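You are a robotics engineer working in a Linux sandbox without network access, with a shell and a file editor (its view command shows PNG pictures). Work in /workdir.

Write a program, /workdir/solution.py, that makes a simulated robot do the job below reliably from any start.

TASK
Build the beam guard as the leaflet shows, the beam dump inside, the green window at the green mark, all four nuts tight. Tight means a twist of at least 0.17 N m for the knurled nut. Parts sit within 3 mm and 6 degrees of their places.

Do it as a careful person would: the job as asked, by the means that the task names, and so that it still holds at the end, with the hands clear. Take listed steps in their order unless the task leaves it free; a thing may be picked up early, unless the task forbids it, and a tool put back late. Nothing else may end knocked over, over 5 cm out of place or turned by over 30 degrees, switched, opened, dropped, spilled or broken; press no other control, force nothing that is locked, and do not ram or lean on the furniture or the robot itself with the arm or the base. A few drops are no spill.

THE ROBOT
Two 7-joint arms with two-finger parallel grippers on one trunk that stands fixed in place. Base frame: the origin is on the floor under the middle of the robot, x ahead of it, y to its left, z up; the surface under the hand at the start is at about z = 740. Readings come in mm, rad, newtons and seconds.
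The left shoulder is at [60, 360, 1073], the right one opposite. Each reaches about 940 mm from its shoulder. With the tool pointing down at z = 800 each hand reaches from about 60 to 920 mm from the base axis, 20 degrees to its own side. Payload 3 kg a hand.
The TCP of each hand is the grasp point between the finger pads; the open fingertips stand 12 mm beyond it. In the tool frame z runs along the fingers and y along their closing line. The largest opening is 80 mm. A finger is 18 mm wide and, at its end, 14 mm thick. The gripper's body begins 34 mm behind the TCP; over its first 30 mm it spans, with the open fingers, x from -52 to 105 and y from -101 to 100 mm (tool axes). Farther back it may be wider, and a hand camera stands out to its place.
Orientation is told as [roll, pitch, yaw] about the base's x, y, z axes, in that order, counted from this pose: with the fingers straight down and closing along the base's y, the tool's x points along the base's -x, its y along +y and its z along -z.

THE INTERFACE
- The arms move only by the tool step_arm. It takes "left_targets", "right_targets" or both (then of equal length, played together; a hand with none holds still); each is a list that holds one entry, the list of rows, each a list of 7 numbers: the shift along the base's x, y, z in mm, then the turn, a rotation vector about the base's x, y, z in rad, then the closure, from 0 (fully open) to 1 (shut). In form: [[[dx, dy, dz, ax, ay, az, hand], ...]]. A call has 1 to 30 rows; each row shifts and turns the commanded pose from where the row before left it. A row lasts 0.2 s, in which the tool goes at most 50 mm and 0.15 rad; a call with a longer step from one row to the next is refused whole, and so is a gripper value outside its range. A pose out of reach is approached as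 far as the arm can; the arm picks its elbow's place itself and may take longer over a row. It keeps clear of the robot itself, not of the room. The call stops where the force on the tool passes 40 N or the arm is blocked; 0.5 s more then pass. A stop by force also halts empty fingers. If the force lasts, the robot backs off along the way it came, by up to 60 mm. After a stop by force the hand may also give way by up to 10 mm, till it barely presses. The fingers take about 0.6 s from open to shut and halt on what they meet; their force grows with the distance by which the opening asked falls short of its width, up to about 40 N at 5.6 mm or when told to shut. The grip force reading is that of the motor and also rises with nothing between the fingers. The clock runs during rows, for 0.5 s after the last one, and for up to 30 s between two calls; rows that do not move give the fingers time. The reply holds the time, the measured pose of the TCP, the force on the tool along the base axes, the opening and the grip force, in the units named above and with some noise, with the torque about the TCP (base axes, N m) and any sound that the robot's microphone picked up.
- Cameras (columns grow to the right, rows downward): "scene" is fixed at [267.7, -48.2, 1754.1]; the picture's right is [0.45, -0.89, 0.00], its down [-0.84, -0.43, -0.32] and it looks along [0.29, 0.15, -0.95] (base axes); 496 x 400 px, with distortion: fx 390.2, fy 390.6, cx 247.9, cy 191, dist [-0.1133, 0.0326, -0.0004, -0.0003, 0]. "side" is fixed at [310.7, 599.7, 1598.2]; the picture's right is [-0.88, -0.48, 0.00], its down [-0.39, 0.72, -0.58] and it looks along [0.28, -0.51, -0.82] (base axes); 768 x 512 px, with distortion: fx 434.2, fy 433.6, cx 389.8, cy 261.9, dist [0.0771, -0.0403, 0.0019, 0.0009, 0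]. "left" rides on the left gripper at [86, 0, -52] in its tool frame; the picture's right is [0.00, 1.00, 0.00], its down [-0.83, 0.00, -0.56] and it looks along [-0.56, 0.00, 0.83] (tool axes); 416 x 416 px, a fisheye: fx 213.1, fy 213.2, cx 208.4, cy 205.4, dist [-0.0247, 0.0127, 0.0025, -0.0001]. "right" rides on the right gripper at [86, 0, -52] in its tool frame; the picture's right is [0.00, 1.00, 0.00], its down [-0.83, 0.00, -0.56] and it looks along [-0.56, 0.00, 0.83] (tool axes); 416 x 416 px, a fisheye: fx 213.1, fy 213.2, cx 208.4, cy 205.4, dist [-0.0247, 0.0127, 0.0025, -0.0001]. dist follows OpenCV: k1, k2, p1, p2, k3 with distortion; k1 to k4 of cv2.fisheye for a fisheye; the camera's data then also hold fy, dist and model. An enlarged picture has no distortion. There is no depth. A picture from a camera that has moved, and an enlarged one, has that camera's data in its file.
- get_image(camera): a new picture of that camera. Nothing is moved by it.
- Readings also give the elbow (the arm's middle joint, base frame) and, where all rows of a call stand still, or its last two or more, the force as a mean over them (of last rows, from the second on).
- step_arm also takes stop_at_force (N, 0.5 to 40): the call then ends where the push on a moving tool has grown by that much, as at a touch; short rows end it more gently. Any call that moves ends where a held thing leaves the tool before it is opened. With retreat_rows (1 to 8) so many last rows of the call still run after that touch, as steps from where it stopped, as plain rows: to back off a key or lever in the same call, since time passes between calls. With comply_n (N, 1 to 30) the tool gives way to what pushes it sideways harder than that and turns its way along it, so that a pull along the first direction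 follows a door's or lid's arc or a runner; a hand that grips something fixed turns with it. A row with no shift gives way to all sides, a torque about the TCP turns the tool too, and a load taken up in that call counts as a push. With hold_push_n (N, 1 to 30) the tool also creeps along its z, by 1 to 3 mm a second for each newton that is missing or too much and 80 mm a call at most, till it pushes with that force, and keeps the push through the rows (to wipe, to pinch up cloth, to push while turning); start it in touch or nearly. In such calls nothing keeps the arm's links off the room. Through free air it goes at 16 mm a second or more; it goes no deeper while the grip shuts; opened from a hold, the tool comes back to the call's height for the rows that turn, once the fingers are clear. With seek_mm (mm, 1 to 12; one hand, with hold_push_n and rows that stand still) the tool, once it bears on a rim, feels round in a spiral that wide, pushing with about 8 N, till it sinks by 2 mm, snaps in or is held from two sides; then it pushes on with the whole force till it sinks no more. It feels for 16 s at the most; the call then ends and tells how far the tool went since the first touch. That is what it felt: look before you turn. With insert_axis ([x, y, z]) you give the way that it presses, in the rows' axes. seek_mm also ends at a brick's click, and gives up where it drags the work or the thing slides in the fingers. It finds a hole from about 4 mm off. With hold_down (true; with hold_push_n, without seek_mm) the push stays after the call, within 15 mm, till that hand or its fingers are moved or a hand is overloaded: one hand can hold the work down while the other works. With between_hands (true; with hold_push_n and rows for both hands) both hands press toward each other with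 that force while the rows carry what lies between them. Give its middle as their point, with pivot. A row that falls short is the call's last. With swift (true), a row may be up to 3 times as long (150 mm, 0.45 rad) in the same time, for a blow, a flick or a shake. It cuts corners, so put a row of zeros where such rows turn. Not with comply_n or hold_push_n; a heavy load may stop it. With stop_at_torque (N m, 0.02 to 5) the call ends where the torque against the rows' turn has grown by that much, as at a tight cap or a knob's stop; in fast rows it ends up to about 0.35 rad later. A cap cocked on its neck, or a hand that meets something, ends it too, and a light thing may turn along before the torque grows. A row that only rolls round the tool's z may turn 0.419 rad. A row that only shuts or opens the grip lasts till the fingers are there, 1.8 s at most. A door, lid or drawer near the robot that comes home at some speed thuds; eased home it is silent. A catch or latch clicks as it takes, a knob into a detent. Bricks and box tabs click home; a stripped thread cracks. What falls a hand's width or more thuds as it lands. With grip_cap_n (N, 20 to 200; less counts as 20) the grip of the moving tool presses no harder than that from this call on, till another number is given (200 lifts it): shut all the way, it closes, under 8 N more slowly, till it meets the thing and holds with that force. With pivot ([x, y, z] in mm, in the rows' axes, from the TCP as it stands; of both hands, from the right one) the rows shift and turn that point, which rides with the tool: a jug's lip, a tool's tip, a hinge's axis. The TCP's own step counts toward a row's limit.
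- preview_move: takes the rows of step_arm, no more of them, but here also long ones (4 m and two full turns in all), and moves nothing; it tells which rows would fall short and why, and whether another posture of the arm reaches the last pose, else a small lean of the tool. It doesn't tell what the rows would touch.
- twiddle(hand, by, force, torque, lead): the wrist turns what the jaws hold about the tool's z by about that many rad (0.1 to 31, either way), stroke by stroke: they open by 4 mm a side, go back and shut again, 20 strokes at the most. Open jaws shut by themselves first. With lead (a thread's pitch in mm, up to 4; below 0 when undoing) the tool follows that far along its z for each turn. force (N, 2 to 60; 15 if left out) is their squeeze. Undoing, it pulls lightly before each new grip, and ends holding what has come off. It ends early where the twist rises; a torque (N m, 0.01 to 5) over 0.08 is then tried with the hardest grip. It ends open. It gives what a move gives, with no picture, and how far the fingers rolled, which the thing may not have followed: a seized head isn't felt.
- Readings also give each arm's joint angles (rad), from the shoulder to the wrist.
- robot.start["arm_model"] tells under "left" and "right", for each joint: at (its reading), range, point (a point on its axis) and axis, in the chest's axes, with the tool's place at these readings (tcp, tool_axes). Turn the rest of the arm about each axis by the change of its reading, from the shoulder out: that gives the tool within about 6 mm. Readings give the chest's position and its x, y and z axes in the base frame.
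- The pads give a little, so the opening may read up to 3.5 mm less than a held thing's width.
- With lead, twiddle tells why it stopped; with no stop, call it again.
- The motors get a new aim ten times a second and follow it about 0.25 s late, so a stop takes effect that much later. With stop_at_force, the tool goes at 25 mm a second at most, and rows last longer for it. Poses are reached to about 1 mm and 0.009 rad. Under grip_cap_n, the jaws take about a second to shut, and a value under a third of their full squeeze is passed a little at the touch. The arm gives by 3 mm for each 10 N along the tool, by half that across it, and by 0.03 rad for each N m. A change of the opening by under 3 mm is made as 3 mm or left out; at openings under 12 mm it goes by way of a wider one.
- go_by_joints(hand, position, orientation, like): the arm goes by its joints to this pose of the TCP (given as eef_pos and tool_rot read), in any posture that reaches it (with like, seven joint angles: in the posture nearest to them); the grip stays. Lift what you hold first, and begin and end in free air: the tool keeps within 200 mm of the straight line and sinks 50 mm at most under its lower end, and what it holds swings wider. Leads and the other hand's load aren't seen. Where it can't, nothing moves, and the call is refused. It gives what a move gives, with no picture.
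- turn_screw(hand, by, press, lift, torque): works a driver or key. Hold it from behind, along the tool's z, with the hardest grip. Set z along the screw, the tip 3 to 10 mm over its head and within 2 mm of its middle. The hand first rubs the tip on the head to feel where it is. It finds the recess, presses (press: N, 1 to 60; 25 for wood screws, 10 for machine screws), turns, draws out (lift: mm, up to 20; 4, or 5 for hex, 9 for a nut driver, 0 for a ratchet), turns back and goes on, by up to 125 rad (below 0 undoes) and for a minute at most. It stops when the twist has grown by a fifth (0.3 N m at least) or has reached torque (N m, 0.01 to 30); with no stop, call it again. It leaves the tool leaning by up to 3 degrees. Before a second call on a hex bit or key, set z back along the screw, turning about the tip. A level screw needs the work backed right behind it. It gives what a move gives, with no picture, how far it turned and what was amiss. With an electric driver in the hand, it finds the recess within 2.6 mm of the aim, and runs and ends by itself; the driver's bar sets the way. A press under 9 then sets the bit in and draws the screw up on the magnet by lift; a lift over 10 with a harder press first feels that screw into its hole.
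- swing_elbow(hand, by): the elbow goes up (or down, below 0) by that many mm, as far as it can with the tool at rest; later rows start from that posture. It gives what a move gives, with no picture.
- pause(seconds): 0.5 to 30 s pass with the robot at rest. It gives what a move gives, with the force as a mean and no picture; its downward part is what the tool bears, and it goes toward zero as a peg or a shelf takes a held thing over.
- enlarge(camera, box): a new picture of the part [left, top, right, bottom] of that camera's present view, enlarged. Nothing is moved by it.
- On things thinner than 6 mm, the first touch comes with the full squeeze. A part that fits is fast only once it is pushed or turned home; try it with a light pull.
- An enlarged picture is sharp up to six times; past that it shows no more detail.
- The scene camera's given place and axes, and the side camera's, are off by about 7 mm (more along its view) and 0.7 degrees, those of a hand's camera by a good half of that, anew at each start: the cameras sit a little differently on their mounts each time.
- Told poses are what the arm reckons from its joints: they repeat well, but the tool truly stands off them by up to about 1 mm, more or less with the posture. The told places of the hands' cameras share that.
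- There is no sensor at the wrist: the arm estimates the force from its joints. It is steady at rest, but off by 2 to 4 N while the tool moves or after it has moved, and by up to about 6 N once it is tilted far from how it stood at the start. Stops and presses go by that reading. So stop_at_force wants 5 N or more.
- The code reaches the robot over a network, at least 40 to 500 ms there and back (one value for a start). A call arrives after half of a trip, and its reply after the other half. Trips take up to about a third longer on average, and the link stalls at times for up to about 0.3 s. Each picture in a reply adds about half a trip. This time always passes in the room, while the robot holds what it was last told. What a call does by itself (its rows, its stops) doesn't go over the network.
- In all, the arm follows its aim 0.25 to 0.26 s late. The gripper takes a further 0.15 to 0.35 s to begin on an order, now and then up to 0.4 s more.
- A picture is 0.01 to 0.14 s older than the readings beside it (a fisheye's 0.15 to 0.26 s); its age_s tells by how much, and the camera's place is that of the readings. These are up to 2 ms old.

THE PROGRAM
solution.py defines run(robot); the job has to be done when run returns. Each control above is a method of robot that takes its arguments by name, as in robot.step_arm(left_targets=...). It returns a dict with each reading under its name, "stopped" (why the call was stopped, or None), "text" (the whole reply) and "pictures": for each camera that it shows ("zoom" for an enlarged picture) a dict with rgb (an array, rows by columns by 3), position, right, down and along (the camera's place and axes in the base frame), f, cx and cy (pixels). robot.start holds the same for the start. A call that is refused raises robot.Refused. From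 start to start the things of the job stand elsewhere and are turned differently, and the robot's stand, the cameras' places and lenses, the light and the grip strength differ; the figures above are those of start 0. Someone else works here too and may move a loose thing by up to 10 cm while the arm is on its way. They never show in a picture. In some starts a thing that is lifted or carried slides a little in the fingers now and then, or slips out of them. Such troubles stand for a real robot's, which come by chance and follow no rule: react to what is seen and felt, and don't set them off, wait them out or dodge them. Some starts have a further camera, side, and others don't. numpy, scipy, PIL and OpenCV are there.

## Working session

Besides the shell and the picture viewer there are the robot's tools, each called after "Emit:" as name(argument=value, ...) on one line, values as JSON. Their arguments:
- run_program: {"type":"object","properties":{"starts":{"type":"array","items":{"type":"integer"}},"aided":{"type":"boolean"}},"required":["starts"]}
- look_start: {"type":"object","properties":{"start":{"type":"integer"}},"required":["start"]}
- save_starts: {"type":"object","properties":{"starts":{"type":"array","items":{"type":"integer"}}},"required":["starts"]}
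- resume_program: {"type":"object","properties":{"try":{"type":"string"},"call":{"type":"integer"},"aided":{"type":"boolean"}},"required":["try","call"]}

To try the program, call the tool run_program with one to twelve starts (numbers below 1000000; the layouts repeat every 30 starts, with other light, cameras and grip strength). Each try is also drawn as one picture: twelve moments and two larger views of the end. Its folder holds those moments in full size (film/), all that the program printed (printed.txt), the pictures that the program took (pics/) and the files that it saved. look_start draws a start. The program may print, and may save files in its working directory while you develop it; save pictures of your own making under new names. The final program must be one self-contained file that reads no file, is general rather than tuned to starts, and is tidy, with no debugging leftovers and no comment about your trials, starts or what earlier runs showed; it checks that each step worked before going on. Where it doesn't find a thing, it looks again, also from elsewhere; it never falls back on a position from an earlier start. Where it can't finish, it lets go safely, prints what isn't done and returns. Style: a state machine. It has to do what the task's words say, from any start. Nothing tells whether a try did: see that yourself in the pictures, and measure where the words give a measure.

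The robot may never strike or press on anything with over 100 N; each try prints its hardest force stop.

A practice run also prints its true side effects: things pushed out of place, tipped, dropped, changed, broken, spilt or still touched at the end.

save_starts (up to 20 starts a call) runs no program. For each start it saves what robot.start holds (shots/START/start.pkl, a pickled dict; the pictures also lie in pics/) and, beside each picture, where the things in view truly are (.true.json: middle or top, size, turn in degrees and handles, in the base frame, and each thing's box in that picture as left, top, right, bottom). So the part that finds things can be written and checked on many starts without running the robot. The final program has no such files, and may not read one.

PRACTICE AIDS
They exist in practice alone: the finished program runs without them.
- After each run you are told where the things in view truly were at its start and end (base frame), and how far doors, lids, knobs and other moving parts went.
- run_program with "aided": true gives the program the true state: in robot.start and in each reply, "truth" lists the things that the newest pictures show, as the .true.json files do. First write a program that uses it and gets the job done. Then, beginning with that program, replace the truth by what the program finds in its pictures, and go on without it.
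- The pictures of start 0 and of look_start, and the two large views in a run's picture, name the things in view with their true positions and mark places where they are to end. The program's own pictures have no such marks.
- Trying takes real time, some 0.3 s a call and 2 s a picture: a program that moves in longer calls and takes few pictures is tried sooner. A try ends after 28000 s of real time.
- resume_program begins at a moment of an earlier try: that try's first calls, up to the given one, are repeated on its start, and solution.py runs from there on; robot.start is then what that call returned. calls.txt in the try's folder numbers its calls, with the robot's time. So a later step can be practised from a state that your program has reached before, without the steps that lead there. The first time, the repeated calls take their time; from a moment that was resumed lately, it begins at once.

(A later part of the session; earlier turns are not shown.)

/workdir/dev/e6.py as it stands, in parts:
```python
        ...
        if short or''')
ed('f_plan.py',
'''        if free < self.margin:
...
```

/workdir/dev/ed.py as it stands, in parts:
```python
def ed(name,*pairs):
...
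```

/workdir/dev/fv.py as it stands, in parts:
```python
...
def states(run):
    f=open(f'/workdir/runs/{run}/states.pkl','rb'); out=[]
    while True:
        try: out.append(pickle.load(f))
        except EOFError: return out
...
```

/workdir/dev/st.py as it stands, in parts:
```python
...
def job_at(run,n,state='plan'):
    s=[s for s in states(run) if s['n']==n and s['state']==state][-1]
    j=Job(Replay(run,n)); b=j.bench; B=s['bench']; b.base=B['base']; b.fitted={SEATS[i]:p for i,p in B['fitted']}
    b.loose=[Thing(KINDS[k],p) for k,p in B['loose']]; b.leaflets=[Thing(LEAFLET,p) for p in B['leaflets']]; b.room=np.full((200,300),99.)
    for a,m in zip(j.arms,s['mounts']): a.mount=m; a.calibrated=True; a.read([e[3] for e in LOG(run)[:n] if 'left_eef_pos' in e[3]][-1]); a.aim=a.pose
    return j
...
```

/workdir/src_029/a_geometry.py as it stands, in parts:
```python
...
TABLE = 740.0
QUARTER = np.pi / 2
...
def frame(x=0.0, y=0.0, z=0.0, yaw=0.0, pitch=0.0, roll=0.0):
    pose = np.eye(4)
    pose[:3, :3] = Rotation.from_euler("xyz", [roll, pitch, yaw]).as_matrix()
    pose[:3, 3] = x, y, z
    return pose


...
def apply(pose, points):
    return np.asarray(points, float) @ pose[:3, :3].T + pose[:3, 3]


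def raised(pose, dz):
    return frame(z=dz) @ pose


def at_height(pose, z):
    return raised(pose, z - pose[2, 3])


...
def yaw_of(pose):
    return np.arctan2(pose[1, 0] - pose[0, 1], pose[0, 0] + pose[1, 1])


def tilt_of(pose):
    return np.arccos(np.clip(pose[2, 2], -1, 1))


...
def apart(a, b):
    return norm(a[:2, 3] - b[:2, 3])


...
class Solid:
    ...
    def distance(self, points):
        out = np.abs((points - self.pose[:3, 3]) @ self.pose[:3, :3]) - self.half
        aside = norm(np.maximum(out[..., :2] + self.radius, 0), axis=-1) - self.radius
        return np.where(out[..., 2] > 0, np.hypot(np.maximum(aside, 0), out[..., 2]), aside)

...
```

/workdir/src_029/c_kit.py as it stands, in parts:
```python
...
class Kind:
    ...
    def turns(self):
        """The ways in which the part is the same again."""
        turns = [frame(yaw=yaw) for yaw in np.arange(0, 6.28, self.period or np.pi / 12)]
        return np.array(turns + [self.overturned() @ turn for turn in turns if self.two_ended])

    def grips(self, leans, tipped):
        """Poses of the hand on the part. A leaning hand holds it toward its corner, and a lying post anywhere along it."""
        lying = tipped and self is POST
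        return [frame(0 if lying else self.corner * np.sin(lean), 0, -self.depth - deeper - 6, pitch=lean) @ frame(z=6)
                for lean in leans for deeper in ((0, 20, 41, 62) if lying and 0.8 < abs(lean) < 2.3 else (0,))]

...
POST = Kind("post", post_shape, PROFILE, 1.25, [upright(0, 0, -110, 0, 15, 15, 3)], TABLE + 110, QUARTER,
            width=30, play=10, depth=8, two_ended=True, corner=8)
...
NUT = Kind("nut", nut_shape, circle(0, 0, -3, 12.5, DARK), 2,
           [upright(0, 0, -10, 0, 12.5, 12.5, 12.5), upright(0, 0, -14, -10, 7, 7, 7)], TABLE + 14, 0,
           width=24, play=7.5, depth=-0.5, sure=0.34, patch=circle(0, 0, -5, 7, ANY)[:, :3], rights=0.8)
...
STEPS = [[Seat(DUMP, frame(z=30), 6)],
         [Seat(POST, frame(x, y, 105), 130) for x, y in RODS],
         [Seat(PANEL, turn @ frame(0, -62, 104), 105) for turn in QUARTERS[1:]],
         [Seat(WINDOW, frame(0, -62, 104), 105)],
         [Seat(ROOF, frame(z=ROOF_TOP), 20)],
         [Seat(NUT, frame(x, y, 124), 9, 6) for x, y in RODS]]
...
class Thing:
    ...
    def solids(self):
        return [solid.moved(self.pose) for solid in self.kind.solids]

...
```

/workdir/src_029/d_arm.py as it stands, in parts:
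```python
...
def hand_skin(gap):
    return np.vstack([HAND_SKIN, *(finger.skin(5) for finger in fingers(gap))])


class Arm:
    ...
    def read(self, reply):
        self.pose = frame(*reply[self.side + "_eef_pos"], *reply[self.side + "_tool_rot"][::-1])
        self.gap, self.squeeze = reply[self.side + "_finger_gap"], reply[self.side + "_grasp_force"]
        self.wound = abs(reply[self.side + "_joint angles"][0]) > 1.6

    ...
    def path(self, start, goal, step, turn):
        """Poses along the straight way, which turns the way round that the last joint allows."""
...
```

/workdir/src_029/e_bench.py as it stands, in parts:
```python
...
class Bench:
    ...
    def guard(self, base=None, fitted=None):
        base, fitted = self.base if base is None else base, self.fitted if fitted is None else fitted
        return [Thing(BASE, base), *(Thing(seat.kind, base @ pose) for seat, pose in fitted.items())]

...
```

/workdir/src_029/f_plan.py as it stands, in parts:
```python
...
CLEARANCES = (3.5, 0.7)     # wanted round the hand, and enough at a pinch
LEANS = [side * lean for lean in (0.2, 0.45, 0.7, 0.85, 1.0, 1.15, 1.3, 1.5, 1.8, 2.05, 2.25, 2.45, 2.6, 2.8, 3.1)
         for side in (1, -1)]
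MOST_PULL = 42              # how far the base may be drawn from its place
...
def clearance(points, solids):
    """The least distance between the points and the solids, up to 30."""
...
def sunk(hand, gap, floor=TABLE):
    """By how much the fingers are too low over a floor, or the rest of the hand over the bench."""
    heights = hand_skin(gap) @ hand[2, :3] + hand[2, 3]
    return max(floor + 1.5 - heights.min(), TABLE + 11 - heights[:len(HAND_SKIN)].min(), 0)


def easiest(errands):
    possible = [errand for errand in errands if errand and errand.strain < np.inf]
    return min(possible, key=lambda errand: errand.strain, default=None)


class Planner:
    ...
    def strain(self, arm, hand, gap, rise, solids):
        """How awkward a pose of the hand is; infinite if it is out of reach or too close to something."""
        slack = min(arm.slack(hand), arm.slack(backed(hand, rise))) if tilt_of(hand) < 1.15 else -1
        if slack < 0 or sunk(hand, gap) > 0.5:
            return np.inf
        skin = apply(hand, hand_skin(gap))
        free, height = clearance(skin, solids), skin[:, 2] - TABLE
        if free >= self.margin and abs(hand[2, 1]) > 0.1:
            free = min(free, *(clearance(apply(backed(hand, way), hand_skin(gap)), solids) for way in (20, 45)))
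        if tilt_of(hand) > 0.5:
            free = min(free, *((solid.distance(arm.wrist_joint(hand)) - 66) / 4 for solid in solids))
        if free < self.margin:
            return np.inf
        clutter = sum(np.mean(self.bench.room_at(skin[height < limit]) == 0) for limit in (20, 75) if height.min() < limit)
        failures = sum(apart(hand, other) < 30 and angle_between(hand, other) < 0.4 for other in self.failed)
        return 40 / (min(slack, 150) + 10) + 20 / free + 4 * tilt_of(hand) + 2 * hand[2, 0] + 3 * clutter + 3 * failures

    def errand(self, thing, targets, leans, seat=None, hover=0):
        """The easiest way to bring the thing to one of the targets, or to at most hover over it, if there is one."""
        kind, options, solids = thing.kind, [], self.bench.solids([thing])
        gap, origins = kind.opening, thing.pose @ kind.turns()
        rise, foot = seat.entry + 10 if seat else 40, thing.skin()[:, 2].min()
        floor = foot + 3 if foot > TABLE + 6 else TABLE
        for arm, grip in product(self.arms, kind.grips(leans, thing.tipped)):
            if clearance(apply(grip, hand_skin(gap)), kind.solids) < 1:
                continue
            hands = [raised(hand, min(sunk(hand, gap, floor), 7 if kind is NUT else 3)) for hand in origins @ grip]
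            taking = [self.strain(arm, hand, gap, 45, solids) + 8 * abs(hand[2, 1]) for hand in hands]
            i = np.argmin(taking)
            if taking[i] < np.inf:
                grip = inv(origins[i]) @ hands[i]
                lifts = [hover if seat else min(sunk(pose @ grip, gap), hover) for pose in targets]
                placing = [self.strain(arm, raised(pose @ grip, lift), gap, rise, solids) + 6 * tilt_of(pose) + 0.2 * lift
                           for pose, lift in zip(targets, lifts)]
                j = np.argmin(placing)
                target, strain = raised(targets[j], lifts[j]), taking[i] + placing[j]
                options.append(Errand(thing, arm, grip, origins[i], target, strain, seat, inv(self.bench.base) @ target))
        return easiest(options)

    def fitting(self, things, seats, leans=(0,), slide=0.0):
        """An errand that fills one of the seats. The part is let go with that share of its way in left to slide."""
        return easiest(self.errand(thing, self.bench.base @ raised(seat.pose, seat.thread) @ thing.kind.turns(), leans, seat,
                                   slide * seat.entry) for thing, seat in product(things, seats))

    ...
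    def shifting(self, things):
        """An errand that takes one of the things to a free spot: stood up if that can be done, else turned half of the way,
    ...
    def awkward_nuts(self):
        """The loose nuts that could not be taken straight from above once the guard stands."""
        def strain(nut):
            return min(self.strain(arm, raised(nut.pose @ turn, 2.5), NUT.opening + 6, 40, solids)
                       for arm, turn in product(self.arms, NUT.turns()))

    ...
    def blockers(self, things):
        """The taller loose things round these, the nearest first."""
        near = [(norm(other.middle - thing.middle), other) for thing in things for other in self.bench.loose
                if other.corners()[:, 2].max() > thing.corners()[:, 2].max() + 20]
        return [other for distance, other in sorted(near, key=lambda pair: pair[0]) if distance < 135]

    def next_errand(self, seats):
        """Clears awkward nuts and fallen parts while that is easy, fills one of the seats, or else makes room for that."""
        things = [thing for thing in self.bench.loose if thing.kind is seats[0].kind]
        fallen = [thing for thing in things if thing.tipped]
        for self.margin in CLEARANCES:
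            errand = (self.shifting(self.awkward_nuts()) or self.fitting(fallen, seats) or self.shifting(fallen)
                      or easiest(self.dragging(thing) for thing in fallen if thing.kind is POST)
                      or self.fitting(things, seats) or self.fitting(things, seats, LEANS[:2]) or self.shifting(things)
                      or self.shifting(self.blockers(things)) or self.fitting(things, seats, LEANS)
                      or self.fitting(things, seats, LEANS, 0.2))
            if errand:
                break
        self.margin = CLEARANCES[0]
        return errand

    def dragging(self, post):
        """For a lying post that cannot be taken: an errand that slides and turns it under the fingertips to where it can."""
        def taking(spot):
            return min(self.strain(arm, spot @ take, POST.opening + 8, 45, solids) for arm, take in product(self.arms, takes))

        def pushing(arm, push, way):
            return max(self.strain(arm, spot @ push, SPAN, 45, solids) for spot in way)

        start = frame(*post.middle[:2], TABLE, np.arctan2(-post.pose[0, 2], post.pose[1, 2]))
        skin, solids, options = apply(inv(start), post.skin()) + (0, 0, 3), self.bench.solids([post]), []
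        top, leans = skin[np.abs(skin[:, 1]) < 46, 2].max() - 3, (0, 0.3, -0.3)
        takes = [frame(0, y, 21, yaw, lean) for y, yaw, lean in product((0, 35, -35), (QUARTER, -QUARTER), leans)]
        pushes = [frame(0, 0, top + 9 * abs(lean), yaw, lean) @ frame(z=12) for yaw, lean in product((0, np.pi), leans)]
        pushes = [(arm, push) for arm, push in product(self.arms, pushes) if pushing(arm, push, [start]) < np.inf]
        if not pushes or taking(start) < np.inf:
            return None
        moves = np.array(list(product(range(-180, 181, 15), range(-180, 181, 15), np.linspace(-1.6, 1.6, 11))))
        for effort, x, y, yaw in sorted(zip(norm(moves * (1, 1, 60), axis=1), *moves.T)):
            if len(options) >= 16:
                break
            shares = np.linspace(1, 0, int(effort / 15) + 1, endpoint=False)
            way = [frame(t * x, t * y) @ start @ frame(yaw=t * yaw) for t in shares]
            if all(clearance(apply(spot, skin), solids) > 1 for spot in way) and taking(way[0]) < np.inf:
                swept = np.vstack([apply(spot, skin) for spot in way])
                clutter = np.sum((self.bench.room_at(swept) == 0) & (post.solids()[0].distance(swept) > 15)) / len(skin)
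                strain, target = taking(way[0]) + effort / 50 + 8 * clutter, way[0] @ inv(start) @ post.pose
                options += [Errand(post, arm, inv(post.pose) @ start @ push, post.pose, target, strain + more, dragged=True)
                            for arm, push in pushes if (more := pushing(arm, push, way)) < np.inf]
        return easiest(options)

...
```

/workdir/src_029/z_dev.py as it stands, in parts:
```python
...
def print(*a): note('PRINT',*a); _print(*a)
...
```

```bash
cd /workdir/dev; cat > t62.py <<'E'
from st import *
run='039_start311'
L=LOG(run)
for n in list(range(880,886))+list(range(923,928)):
    tag,name,k,e=L[n-1]
    if name=='step_arm':
        rows=np.array(k.get('left_targets',k.get('right_targets'))[0])
        print(n,name,len(rows),rows[:,:6].sum(0).round(2),{a:b for a,b in k.items() if 'targets' not in a},e['left_eef_pos'],e['left_tool_rot'],e['left_ft_force'],e['left_wrist_torque'],e['stopped'],e['left_joint angles'],e['left_elbow'],e['right_eef_pos'])
j=job_at(run,875); b=j.bench; arm=j.arms[0]
e=L[883][3]; arm.read(e); h=arm.pose
skin=apply(h,hand_skin(NUT.opening))
for t in b.guard():
    for s in t.solids():
        d=s.distance(skin); i=d.argmin()
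        if d[i]<30: print(t.kind.name,d[i].round(1),skin[i].round(),hand_skin(NUT.opening)[i].round())
print(b.base[:3,3],np.degrees(yaw_of(b.base)))
E
python3 t62.py
```

```text
881 step_arm 5 [-34.86 -60.22 -70.77   0.     0.     0.  ] {} [390.4, 10.2, 908.6] [0.0, -0.002, -0.525] [0.1, 0.9, 0.1] [-0.1, -0.01, 0.15] None [1.218, 0.077, -0.4, 2.459, 0.051, 0.613, 0.253] [124.8, 277.1, 1381.9] [398.7, -589.5, 1100.4]
882 step_arm 9 [  0.11   0.07 -97.66   0.     0.     0.  ] {'stop_at_force': 14} [390.7, 9.7, 818.7] [-0.002, -0.012, -0.524] [-1.3, 1.1, 3.6] [-0.19, -0.2, 0.08] stopped in row 9 (left hand): the force on the tool changed by as much as was asked; the commanded pose now lies on the row's line, as far along as the tool got [1.204, 0.323, -0.347, 2.454, 0.284, 0.384, 0.086] [149.0, 208.0, 1348.0] [398.6, -589.3, 1100.6]
883 step_arm 1 [-0. -0.  3.  0. -0.  0.] {} [390.4, 10.1, 821.0] [0.0, 0.002, -0.524] [-1.4, -0.2, 0.5] [0.03, -0.17, -0.01] None [1.204, 0.318, -0.353, 2.447, 0.278, 0.41, 0.091] [148.0, 209.0, 1349.1] [398.7, -589.3, 1100.5]
884 step_arm 1 [  0.12   0.09 -10.3   -0.    -0.     0.  ] {'stop_at_force': 14} [391.2, 9.5, 818.7] [-0.001, -0.009, -0.525] [-1.0, 0.5, 2.0] [-0.03, -0.24, 0.01] stopped in row 1 (left hand): the force on the tool changed by as much as was asked; the commanded pose now lies on the row's line, as far along as the tool got [1.199, 0.323, -0.344, 2.45, 0.283, 0.393, 0.086] [149.0, 208.2, 1348.1] [398.7, -589.3, 1100.5]
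885 step_arm 3 [ 0.   0.  90.3  0.  -0.   0. ] {} [391.3, 10.9, 909.3] [-0.004, -0.003, -0.523] [-1.6, 0.2, 0.3] [0.02, -0.29, 0.05] None [1.248, 0.077, -0.433, 2.459, 0.059, 0.611, 0.244] [124.0, 277.2, 1382.1] [398.8, -589.3, 1100.4]
924 step_arm 5 [-34.91 -60.8  -71.02  -0.     0.     0.  ] {} [391.8, 10.4, 909.0] [0.003, 0.0, -0.524] [-1.1, 0.6, 2.0] [-0.02, -0.1, 0.15] None [0.782, 0.073, 0.03, 2.454, -0.009, 0.614, 0.297] [133.0, 284.1, 1381.9] [399.5, -590.3, 1099.5]
925 step_arm 9 [ -0.09  -0.06 -99.55  -0.     0.     0.  ] {'stop_at_force': 14} [391.9, 9.5, 818.4] [0.002, -0.017, -0.522] [-0.5, 1.6, -0.1] [-0.19, -0.21, 0.1] stopped in row 9 (left hand): the force on the tool changed by as much as was asked; the commanded pose now lies on the row's line, as far along as the tool got [0.859, 0.302, -0.042, 2.461, 0.017, 0.363, 0.281] [175.9, 231.0, 1350.0] [399.5, -590.2, 1099.6]
926 step_arm 1 [0. 0. 3. 0. 0. 0.] {} [391.7, 10.2, 821.2] [0.002, 0.0, -0.522] [-0.9, 1.1, 0.5] [-0.07, -0.17, -0.02] None [0.853, 0.297, -0.037, 2.452, 0.024, 0.393, 0.272] [174.9, 233.1, 1351.0] [399.5, -590.2, 1099.6]
927 step_arm 1 [ -0.08  -0.03 -11.88  -0.     0.    -0.  ] {'stop_at_force': 14} [392.0, 9.8, 819.0] [0.002, -0.002, -0.522] [-2.3, 2.4, 2.0] [-0.25, -0.27, 0.1] stopped in row 1 (left hand): the force on the tool changed by as much as was asked; the commanded pose now lies on the row's line, as far along as the tool got [0.853, 0.302, -0.037, 2.452, 0.024, 0.386, 0.274] [176.0, 232.0, 1349.9] [399.6, -590.2, 1099.6]
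base 19.1 [440. -10. 853.] [52.  7. 34.]
post 4.0 [436. -16. 853.] [52.  0. 34.]
blue panel 28.1 [440. -10. 853.] [52.  7. 34.]
blue panel 23.0 [447.   3. 853.] [52. 22. 34.]
roof 1.0 [436. -16. 860.] [52.  0. 41.]
nut 8.2 [440. -10. 868.] [52.  7. 49.]
nut 13.7 [440. -10. 868.] [52.  7. 49.]
[546.77 -30.52 753.38] 37.388159592982504
```

```bash
cd /workdir/dev; cat > t63.py <<'E'
import glob,re,pickle,os,numpy as np
from st import *
rows=[]; tot=0; slips={}
for d in sorted(glob.glob('/workdir/runs/0[12]*_start*')+glob.glob('/workdir/runs/039*')):
    f=d+'/notes.txt'
    if not os.path.exists(f) or not os.path.exists(d+'/states.pkl'): continue
    T=open(f).read().split('\n'); run=os.path.basename(d)
    nat='INJECT' not in '\n'.join(T); tot+=nat and run>='020'
    for i,l in enumerate(T):
        if 'slipped out' in l and nat and run>='020':
            k=l.split('the ')[-1].split(' has')[0]; slips[k]=slips.get(k,0)+1
        if 'nut has slipped' in l:
            n=int(l.split()[0])
            try: ST=[s for s in states(run) if s['n']>=n and s['state']=='plan']
            except Exception as e: continue
            before=[p for k,p in ST[0]['bench']['loose'] if k=='nut'] if ST else []
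            for s in ST[1:6]:
                new=[p for k,p in s['bench']['loose'] if k=='nut' and all(apart(p,q)>12 for q in before)]
                if new:
                    q=(inv(s['bench']['base'])@new[0])[:3,3]; e=norm(np.maximum(np.abs(q[:2])-88,0))
                    rows.append((round(e),run,nat,q.round().astype(int).tolist(),round(np.degrees(tilt_of(new[0]))),len(s['bench']['fitted']))); break
            else: rows.append((-1,run,nat))
for r in sorted(rows): print(*r)
print(tot,slips)
E
python3 t63.py
```

```text
5 019_start17 False [68, -93, 81] 45 11
24 039_start302 True [-112, 87, -14] 180 0
33 018_start7 True [10, 121, 1] 99 10
38 025_start93 True [-26, -126, 8] 0 10
45 029_start162 True [-133, 22, 1] 0 0
51 019_start17 False [-139, -66, -14] 180 10
58 021_start62 True [-143, -109, -14] 180 13
79 019_start15 False [114, -163, 1] 0 1
81 025_start93 True [0, -169, 9] 0 11
82 021_start69 True [1, -170, -14] 180 0
114 028_start166 True [44, 202, 0] 0 0
120 029_start166 True [-200, 132, 0] 0 0
129 019_start17 False [-150, -201, 1] 0 11
161 025_start119 True [-134, -242, 1] 16 11
172 020_start48 True [-260, 35, 0] 0 0
187 019_start18 False [-275, 42, 0] 0 0
208 039_start307 True [-125, -292, 0] 0 11
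108 {'roof': 7, 'nut': 11, 'green window': 4, 'post': 19, 'beam dump': 7, 'blue panel': 5}
```

```bash
cd /workdir/dev; cat ed.py; cat t61.py; cat t48.py | head -30; cat rp.py | head -40; cat ../mk.sh
```

```text
def ed(name,*pairs):
    p='/workdir/src/'+name; s=open(p).read()
    for a,b in zip(pairs[::2],pairs[1::2]):
        if isinstance(a,tuple):
            i=s.index(a[0]); j=s.index(a[1],i) if a[1] else len(s); s=s[:i]+b+s[j:]
        else:
            assert s.count(a)==1,(name,s.count(a),a); s=s.replace(a,b)
    open(p,'w').write(s)
from st import *
import sys
j=job_at('039_start302',887); b=j.bench; P=j.planner; b.loose=[]; solids=b.solids()
def can(pose,leans,offs):
    for P.margin in (3.5,.7):
        for lean,off,arm in product(leans,offs,j.arms):
            grip=NUT.grips([lean],True)[0]@frame(off)
            for o in pose@NUT.turns():
                h=o@grip
                if tilt_of(h)>.75: continue
                h=raised(h,min(sunk(h,NUT.opening),7))
                if P.strain(arm,h,NUT.opening,45,solids)<np.inf: return '.' if P.margin>1 else 'o'
    return '#'
def ring(d):
    for k in range(4):
        for t in (-88,-60,-30,0,30,60,88): yield b.base@frame(yaw=k*QUARTER)@frame(t,-88-d)
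print(S(b.base))
for name,leans,offs in (('now',(0,.2,-.2,.45,-.45),(0,)),('now over',(3.1,-3.1,2.8,-2.8,2.6,-2.6),(0,)),('more',(0,.15,-.15,.3,-.3,.45,-.45,.6,-.6),(0,-5,5)),('more over',[np.pi+l for l in (0,.15,-.15,.3,-.3,.45,-.45,.6,-.6)],(0,-5,5))):
    for d in (13,22,32,42):
        r=''.join(can(at_height(p,TABLE)@frame(pitch=np.pi) if 'over' in name else at_height(p,TABLE+14),leans,offs) for p in ring(d))
        print(name,d,*[r[i:i+7] for i in range(0,28,7)],flush=True)
import re,glob,numpy as np,collections,sys
D=collections.defaultdict(list)
nom={'dump':30,'post':105,'anel':104,'ndow':104,'roof':136,'nut':130}
for f in sorted(sum([glob.glob(f'/workdir/runs/{r}_*/notes.txt') for r in sys.argv[1:]],[])):
    st=None;k=0
    for l in open(f):
        m=re.match(r'\d+ \d+ == (\w+)',l)
        if m: st=m.group(1);k=0
        m=re.match(r'\d+ \d+\s+seat\s+(\w+) ([\d.]+) \[(.*?)\]',l)
        if m:
            v=list(map(float,m.group(3).split())); k+=1; n=m.group(1)
            e=np.hypot(*[min(abs(abs(x)-62),abs(x)) for x in v[:2]])
            if st=='CHECK': D[n].append((v[2]-nom[n],e,float(m.group(2)),f[14:25]))
            elif k==2: D['tight'].append((v[2]-124,e,float(m.group(2)),f[14:25]))
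for n,v in D.items():
    a=np.array([x[:3] for x in v]); print(n,len(v),'z',np.percentile(a[:,0],[0,2,50,90,98,100]).round(1),'xy',np.percentile(a[:,1],[50,98,100]).round(1),'sup',np.percentile(a[:,2],[0,2,50]).round(2),[ (round(x[0],1),x[3]) for x in sorted(v)[-3:]])
# replays a run's replies through the present sources
from fv import *
exec(open('/workdir/src/g_job.py').read())
class End(BaseException): pass
class Replay:
    class Refused(Exception): pass
    def __init__(s,run,first=0):
        n=int(run.split('start')[1]); s.start=pickle.load(open(f'/workdir/shots/{n%30}/start.pkl','rb')); s.log=LOG(run); s.n=first
    def __getattr__(s,name):
        def call(**k):
            if s.n>=len(s.log) or s.log[s.n][1]!=name: raise End()
            e=s.log[s.n][3]; s.n+=1
            return {**e,'pictures':{c:{**p,'rgb':cv2.imdecode(p['rgb'],1)} for c,p in e['pictures'].items()}}
        return call
if __name__=='__main__':
  for run in sys.argv[1:]:
    j=Job(Replay(run)); t=time.time()
    try:
        j.survey(); T=truth(int(run.split('start')[1])%30); t1=time.time()
        out=[]
        for th in j.bench.loose:
            c=apply(th.pose,[0,0,-(th.kind.top-TABLE)/2 if th.kind not in(PANEL,WINDOW) else -52])
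            d=min(np.abs(np.array(x.get('centre',x.get('top')))-c).max() for x in T if x['name']==NAMES[th.kind])
            if d>2.5 or tilt_of(th.pose)>.1: out.append(f'{th.kind.name}{S(th.pose)[[0,1,2,4]].round()} {d:.1f}')
        s=j.plan(); print(run,len(j.bench.loose),out,s.name,j.errand and j.errand.thing.kind.name,f'{t1-t:.0f}s {time.time()-t1:.0f}s',flush=True)
    except End: print(run,'end',j.robot.n)
cd /workdir/src; cat a_*.py b_*.py c_*.py d_*.py e_*.py f_*.py g_*.py $1 | sed "s/^MODE=0/MODE=${2:-0}/" > ../solution.py; python3 -c "import sys; sys.path.insert(0,'/workdir'); import solution"
```

```bash
cd /workdir/dev; cat > e1.py <<'E'
from ed import ed
ed('f_plan.py',
'(0.2, 0.45, 0.7, 0.85, 1.0, 1.15, 1.3, 1.5, 1.8, 2.05, 2.25, 2.45, 2.6, 2.8, 3.1)\n         for side in (1, -1)]',
'(0.2, 0.32, 0.45, 0.7, 0.85, 1, 1.15, 1.3, 1.5, 1.8, 2.05, 2.25, 2.45, 2.6, 2.8, 2.95, 3.1)\n         for side in (1, -1)]',
'if free >= self.margin and abs(hand[2, 1]) > 0.1:','if free >= self.margin:',
'''        for arm, grip in product(self.arms, kind.grips(leans, thing.tipped)):
''','''        asides = (0, 5, -5) if kind is NUT and self.margin < CLEARANCES[0] else (0,)
        for arm, grip in product(self.arms, [grip @ frame(x) for grip in kind.grips(leans, thing.tipped) for x in asides]):
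''',
('    def next_errand(self, seats):','    def dragging('),
'''    def toward(self, seats):
        """An errand that uses or rights a fallen part while that is easy, fills one of the seats, or makes room for that."""
        things = [thing for thing in self.bench.loose if thing.kind is seats[0].kind]
        fallen = [thing for thing in things if thing.tipped]
        return (self.fitting(fallen, seats) or self.shifting(fallen)
                or easiest(self.dragging(thing) for thing in fallen if thing.kind is POST)
                or self.fitting(things, seats) or self.fitting(things, seats, LEANS[:2]) or self.shifting(things)
                or self.shifting(self.blockers(things)) or self.fitting(things, seats, LEANS)
                or self.fitting(things, seats, LEANS, 0.2))

    def next_errand(self, seats):
        """Clears awkward nuts before the growing guard shuts them in, and then works toward the seats."""
        ways = product(((self.shifting, self.awkward_nuts()), (self.toward, seats)), CLEARANCES)
        for (way, subject), self.margin in ways:
            if errand := way(subject):
                break
        self.margin = CLEARANCES[0]
        return errand

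''')
E
python3 e1.py; cat > t64.py <<'E'
from st import *
import sys
j=job_at('039_start302',887); b=j.bench; P=j.planner; b.loose=[]; solids=b.solids()
def can(pose,leans,offs):
    for P.margin in (3.5,.7):
        for lean,off in product(leans,offs if P.margin<1 else (0,)):
            grip=NUT.grips([lean],True)[0]@frame(off)
            for o in pose@NUT.turns()[:24]:
                h=o@grip
                if tilt_of(h)>.75: continue
                h=raised(h,min(sunk(h,NUT.opening),7))
                if sunk(h,NUT.opening)>.5: continue
                if clearance(apply(h,hand_skin(NUT.opening)[::7]),solids)<P.margin: continue
                for arm in j.arms:
                    if P.strain(arm,h,NUT.opening,45,solids)<np.inf: return '.' if P.margin>1 else 'o'
    return '#'
def ring(d):
    for k in range(4):
        for t in (-88,-60,-30,0,30,60,88): yield b.base@frame(yaw=k*QUARTER)@frame(t,-88-d)
print(b.base[:3,3],np.degrees(yaw_of(b.base)))
over=int(sys.argv[1])
for d in (14,22,32):
    r=''.join(can(at_height(p,TABLE)@frame(pitch=np.pi) if over else at_height(p,TABLE+14),[0]+LEANS,(0,5,-5)) for p in ring(d))
    print(over,d,*[r[i:i+7] for i in range(0,28,7)],flush=True)
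E
(timeout 500 python3 t64.py 0 > /tmp/a0 & timeout 500 python3 t64.py 1 > /tmp/a1; wait; cat /tmp/a0 /tmp/a1)
```

```text
[546.38  65.34 752.88] -85.78297631957084
0 14 ####### ####### ####### #######
0 22 o##oooo o###### ####### ooooooo
0 32 ....... ....... ####### .......
[546.38  65.34 752.88] -85.78297631957084
1 14 ####### ####### ####### #######
1 22 ooooooo ooooooo ####### ooooooo
1 32 ....... ....... o###### .......
```

```bash
cd /workdir/dev; cat > t65.py <<'E'
from st import *
import sys,glob,os,time
for run in sys.argv[1:]:
    ST=states(run); out=[]; T=0; worst=0
    notes=[l for l in open(f'/workdir/runs/{run}/notes.txt') if '== PICK' in l]
    last=None
    for s,nx in zip(ST,ST[1:]):
        if s['state']!='plan' or nx['state']!='pick': continue
        if last==len(s['bench']['fitted']): continue
        last=len(s['bench']['fitted'])
        j=job_at(run,s['n']); b=j.bench; b.room=s['bench']['room'].astype(float); P=j.planner
        seats=[x for x in next(st for st in STEPS if any(x not in b.fitted for x in st)) if x not in b.fitted]
        t=time.process_time(); e=P.next_errand(seats); t=time.process_time()-t; T+=t; worst=max(worst,t)
        l=[l for l in notes if int(l.split()[0])==s['n']][-1]
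        old=l.split('PICK ')[1].split('[')[0].split(); st=float(l.split()[-1])
        if e is None or e.thing.kind.name.split()[-1]!=old[-2] or e.arm.side!=old[-1] or abs(e.strain-st)>.3:
            out.append(f"{s['n']}/{last}: {old[-2:]} {st} -> "+('None' if e is None else f"{e.thing.kind.name} {e.arm.side} {e.origin[:3,3].round()} {'seat' if e.seat else 'spot'} {e.strain:.1f} tilt {tilt_of(e.origin@e.grip):.2f}"))
    print(run,f'{T:.0f}s worst {worst:.0f}s',*out,sep='\n   ',flush=True)
E
(timeout 560 python3 t65.py 039_start302 039_start300 039_start301 039_start303 039_start304 039_start305 > /tmp/a0 2>&1 & timeout 560 python3 t65.py 039_start311 039_start306 039_start307 039_start308 039_start309 039_start310 > /tmp/a1 2>&1; wait; cat /tmp/a0 /tmp/a1)
```

```text
039_start302
   51s worst 13s
   175/1: ['post', 'right'] 4.5 -> nut right [412.  49. 763.] spot 12.3 tilt 0.00
   209/2: ['post', 'left'] 4.5 -> nut right [412.  49. 763.] spot 5.3 tilt 0.00
   245/3: ['post', 'left'] 4.5 -> nut right [412.  49. 763.] spot 5.2 tilt 0.00
   279/4: ['post', 'left'] 4.6 -> nut left [412.  49. 763.] spot 5.7 tilt 0.00
   309/5: ['panel', 'right'] 7.1 -> nut left [412.  49. 763.] spot 5.7 tilt 0.00
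   348/6: ['panel', 'right'] 7.8 -> nut left [412.  49. 763.] spot 5.6 tilt 0.00
   379/7: ['panel', 'left'] 8.1 -> nut left [412.  49. 763.] spot 5.7 tilt 0.00
   462/8: ['window', 'right'] 3.9 -> nut left [412.  49. 763.] spot 5.8 tilt 0.00
   498/9: ['roof', 'left'] 8.3 -> nut left [412.  49. 763.] spot 13.5 tilt 0.70
   566/10: ['nut', 'left'] 3.3 -> nut right [412.  49. 763.] spot 18.5 tilt 0.70
   667/11: ['nut', 'right'] 9.1 -> nut right [412.  49. 763.] spot 18.4 tilt 0.70
   772/12: ['nut', 'left'] 10.3 -> nut right [412.  49. 763.] spot 10.5 tilt 0.20
039_start300
   19s worst 6s
039_start301
   13s worst 4s
   415/10: ['nut', 'left'] 3.4 -> nut right [330. 200. 754.] seat 3.4 tilt 0.00
039_start303
   19s worst 6s
039_start304
   17s worst 5s
039_start305
   18s worst 6s
   499/11: ['nut', 'right'] 4.0 -> nut right [ 473. -166.  754.] seat 4.4 tilt 0.00
039_start311
   24s worst 5s
   44/0: ['dump', 'left'] 10.5 -> nut right [392.  16. 755.] spot 4.0 tilt 0.00
   84/1: ['post', 'left'] 4.5 -> nut right [392.  16. 755.] spot 3.9 tilt 0.00
   152/3: ['post', 'left'] 4.9 -> nut left [392.  16. 755.] spot 6.4 tilt 0.00
   185/4: ['post', 'left'] 5.2 -> nut left [392.  16. 755.] spot 6.6 tilt 0.00
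   259/6: ['panel', 'right'] 7.8 -> nut left [392.  16. 755.] spot 7.1 tilt 0.00
   292/7: ['panel', 'right'] 15.1 -> nut left [392.  16. 755.] spot 7.1 tilt 0.00
   324/8: ['window', 'right'] 3.9 -> nut left [392.  16. 755.] spot 7.3 tilt 0.00
   355/9: ['roof', 'right'] 8.1 -> nut left [392.  16. 755.] spot 7.1 tilt 0.00
   389/10: ['nut', 'left'] 3.3 -> nut left [392.  16. 755.] spot 6.5 tilt 0.32
   866/13: ['nut', 'left'] 9.6 -> nut left [392.  16. 755.] spot 6.9 tilt 0.20
039_start306
   19s worst 5s
039_start307
   17s worst 5s
   685/12: ['nut', 'right'] 4.3 -> nut right [ 443. -104.  754.] seat 6.6 tilt 0.00
   790/13: ['nut', 'left'] 4.4 -> nut left [564.  22. 754.] seat 6.7 tilt 0.00
039_start308
   21s worst 5s
039_start309
   18s worst 5s
   764/13: ['nut', 'left'] 7.3 -> nut left [390.  13. 762.] seat 7.9 tilt 0.00
039_start310
   20s worst 6s
   731/13: ['nut', 'right'] 4.6 -> nut right [500.  49. 754.] seat 5.1 tilt 0.00
```

```bash
cd /workdir; sh mk.sh z_dev.py 0; cp -r src src_040; awk 'length>128' src/[a-g]_*.py | head
```

```text
(no output)
```

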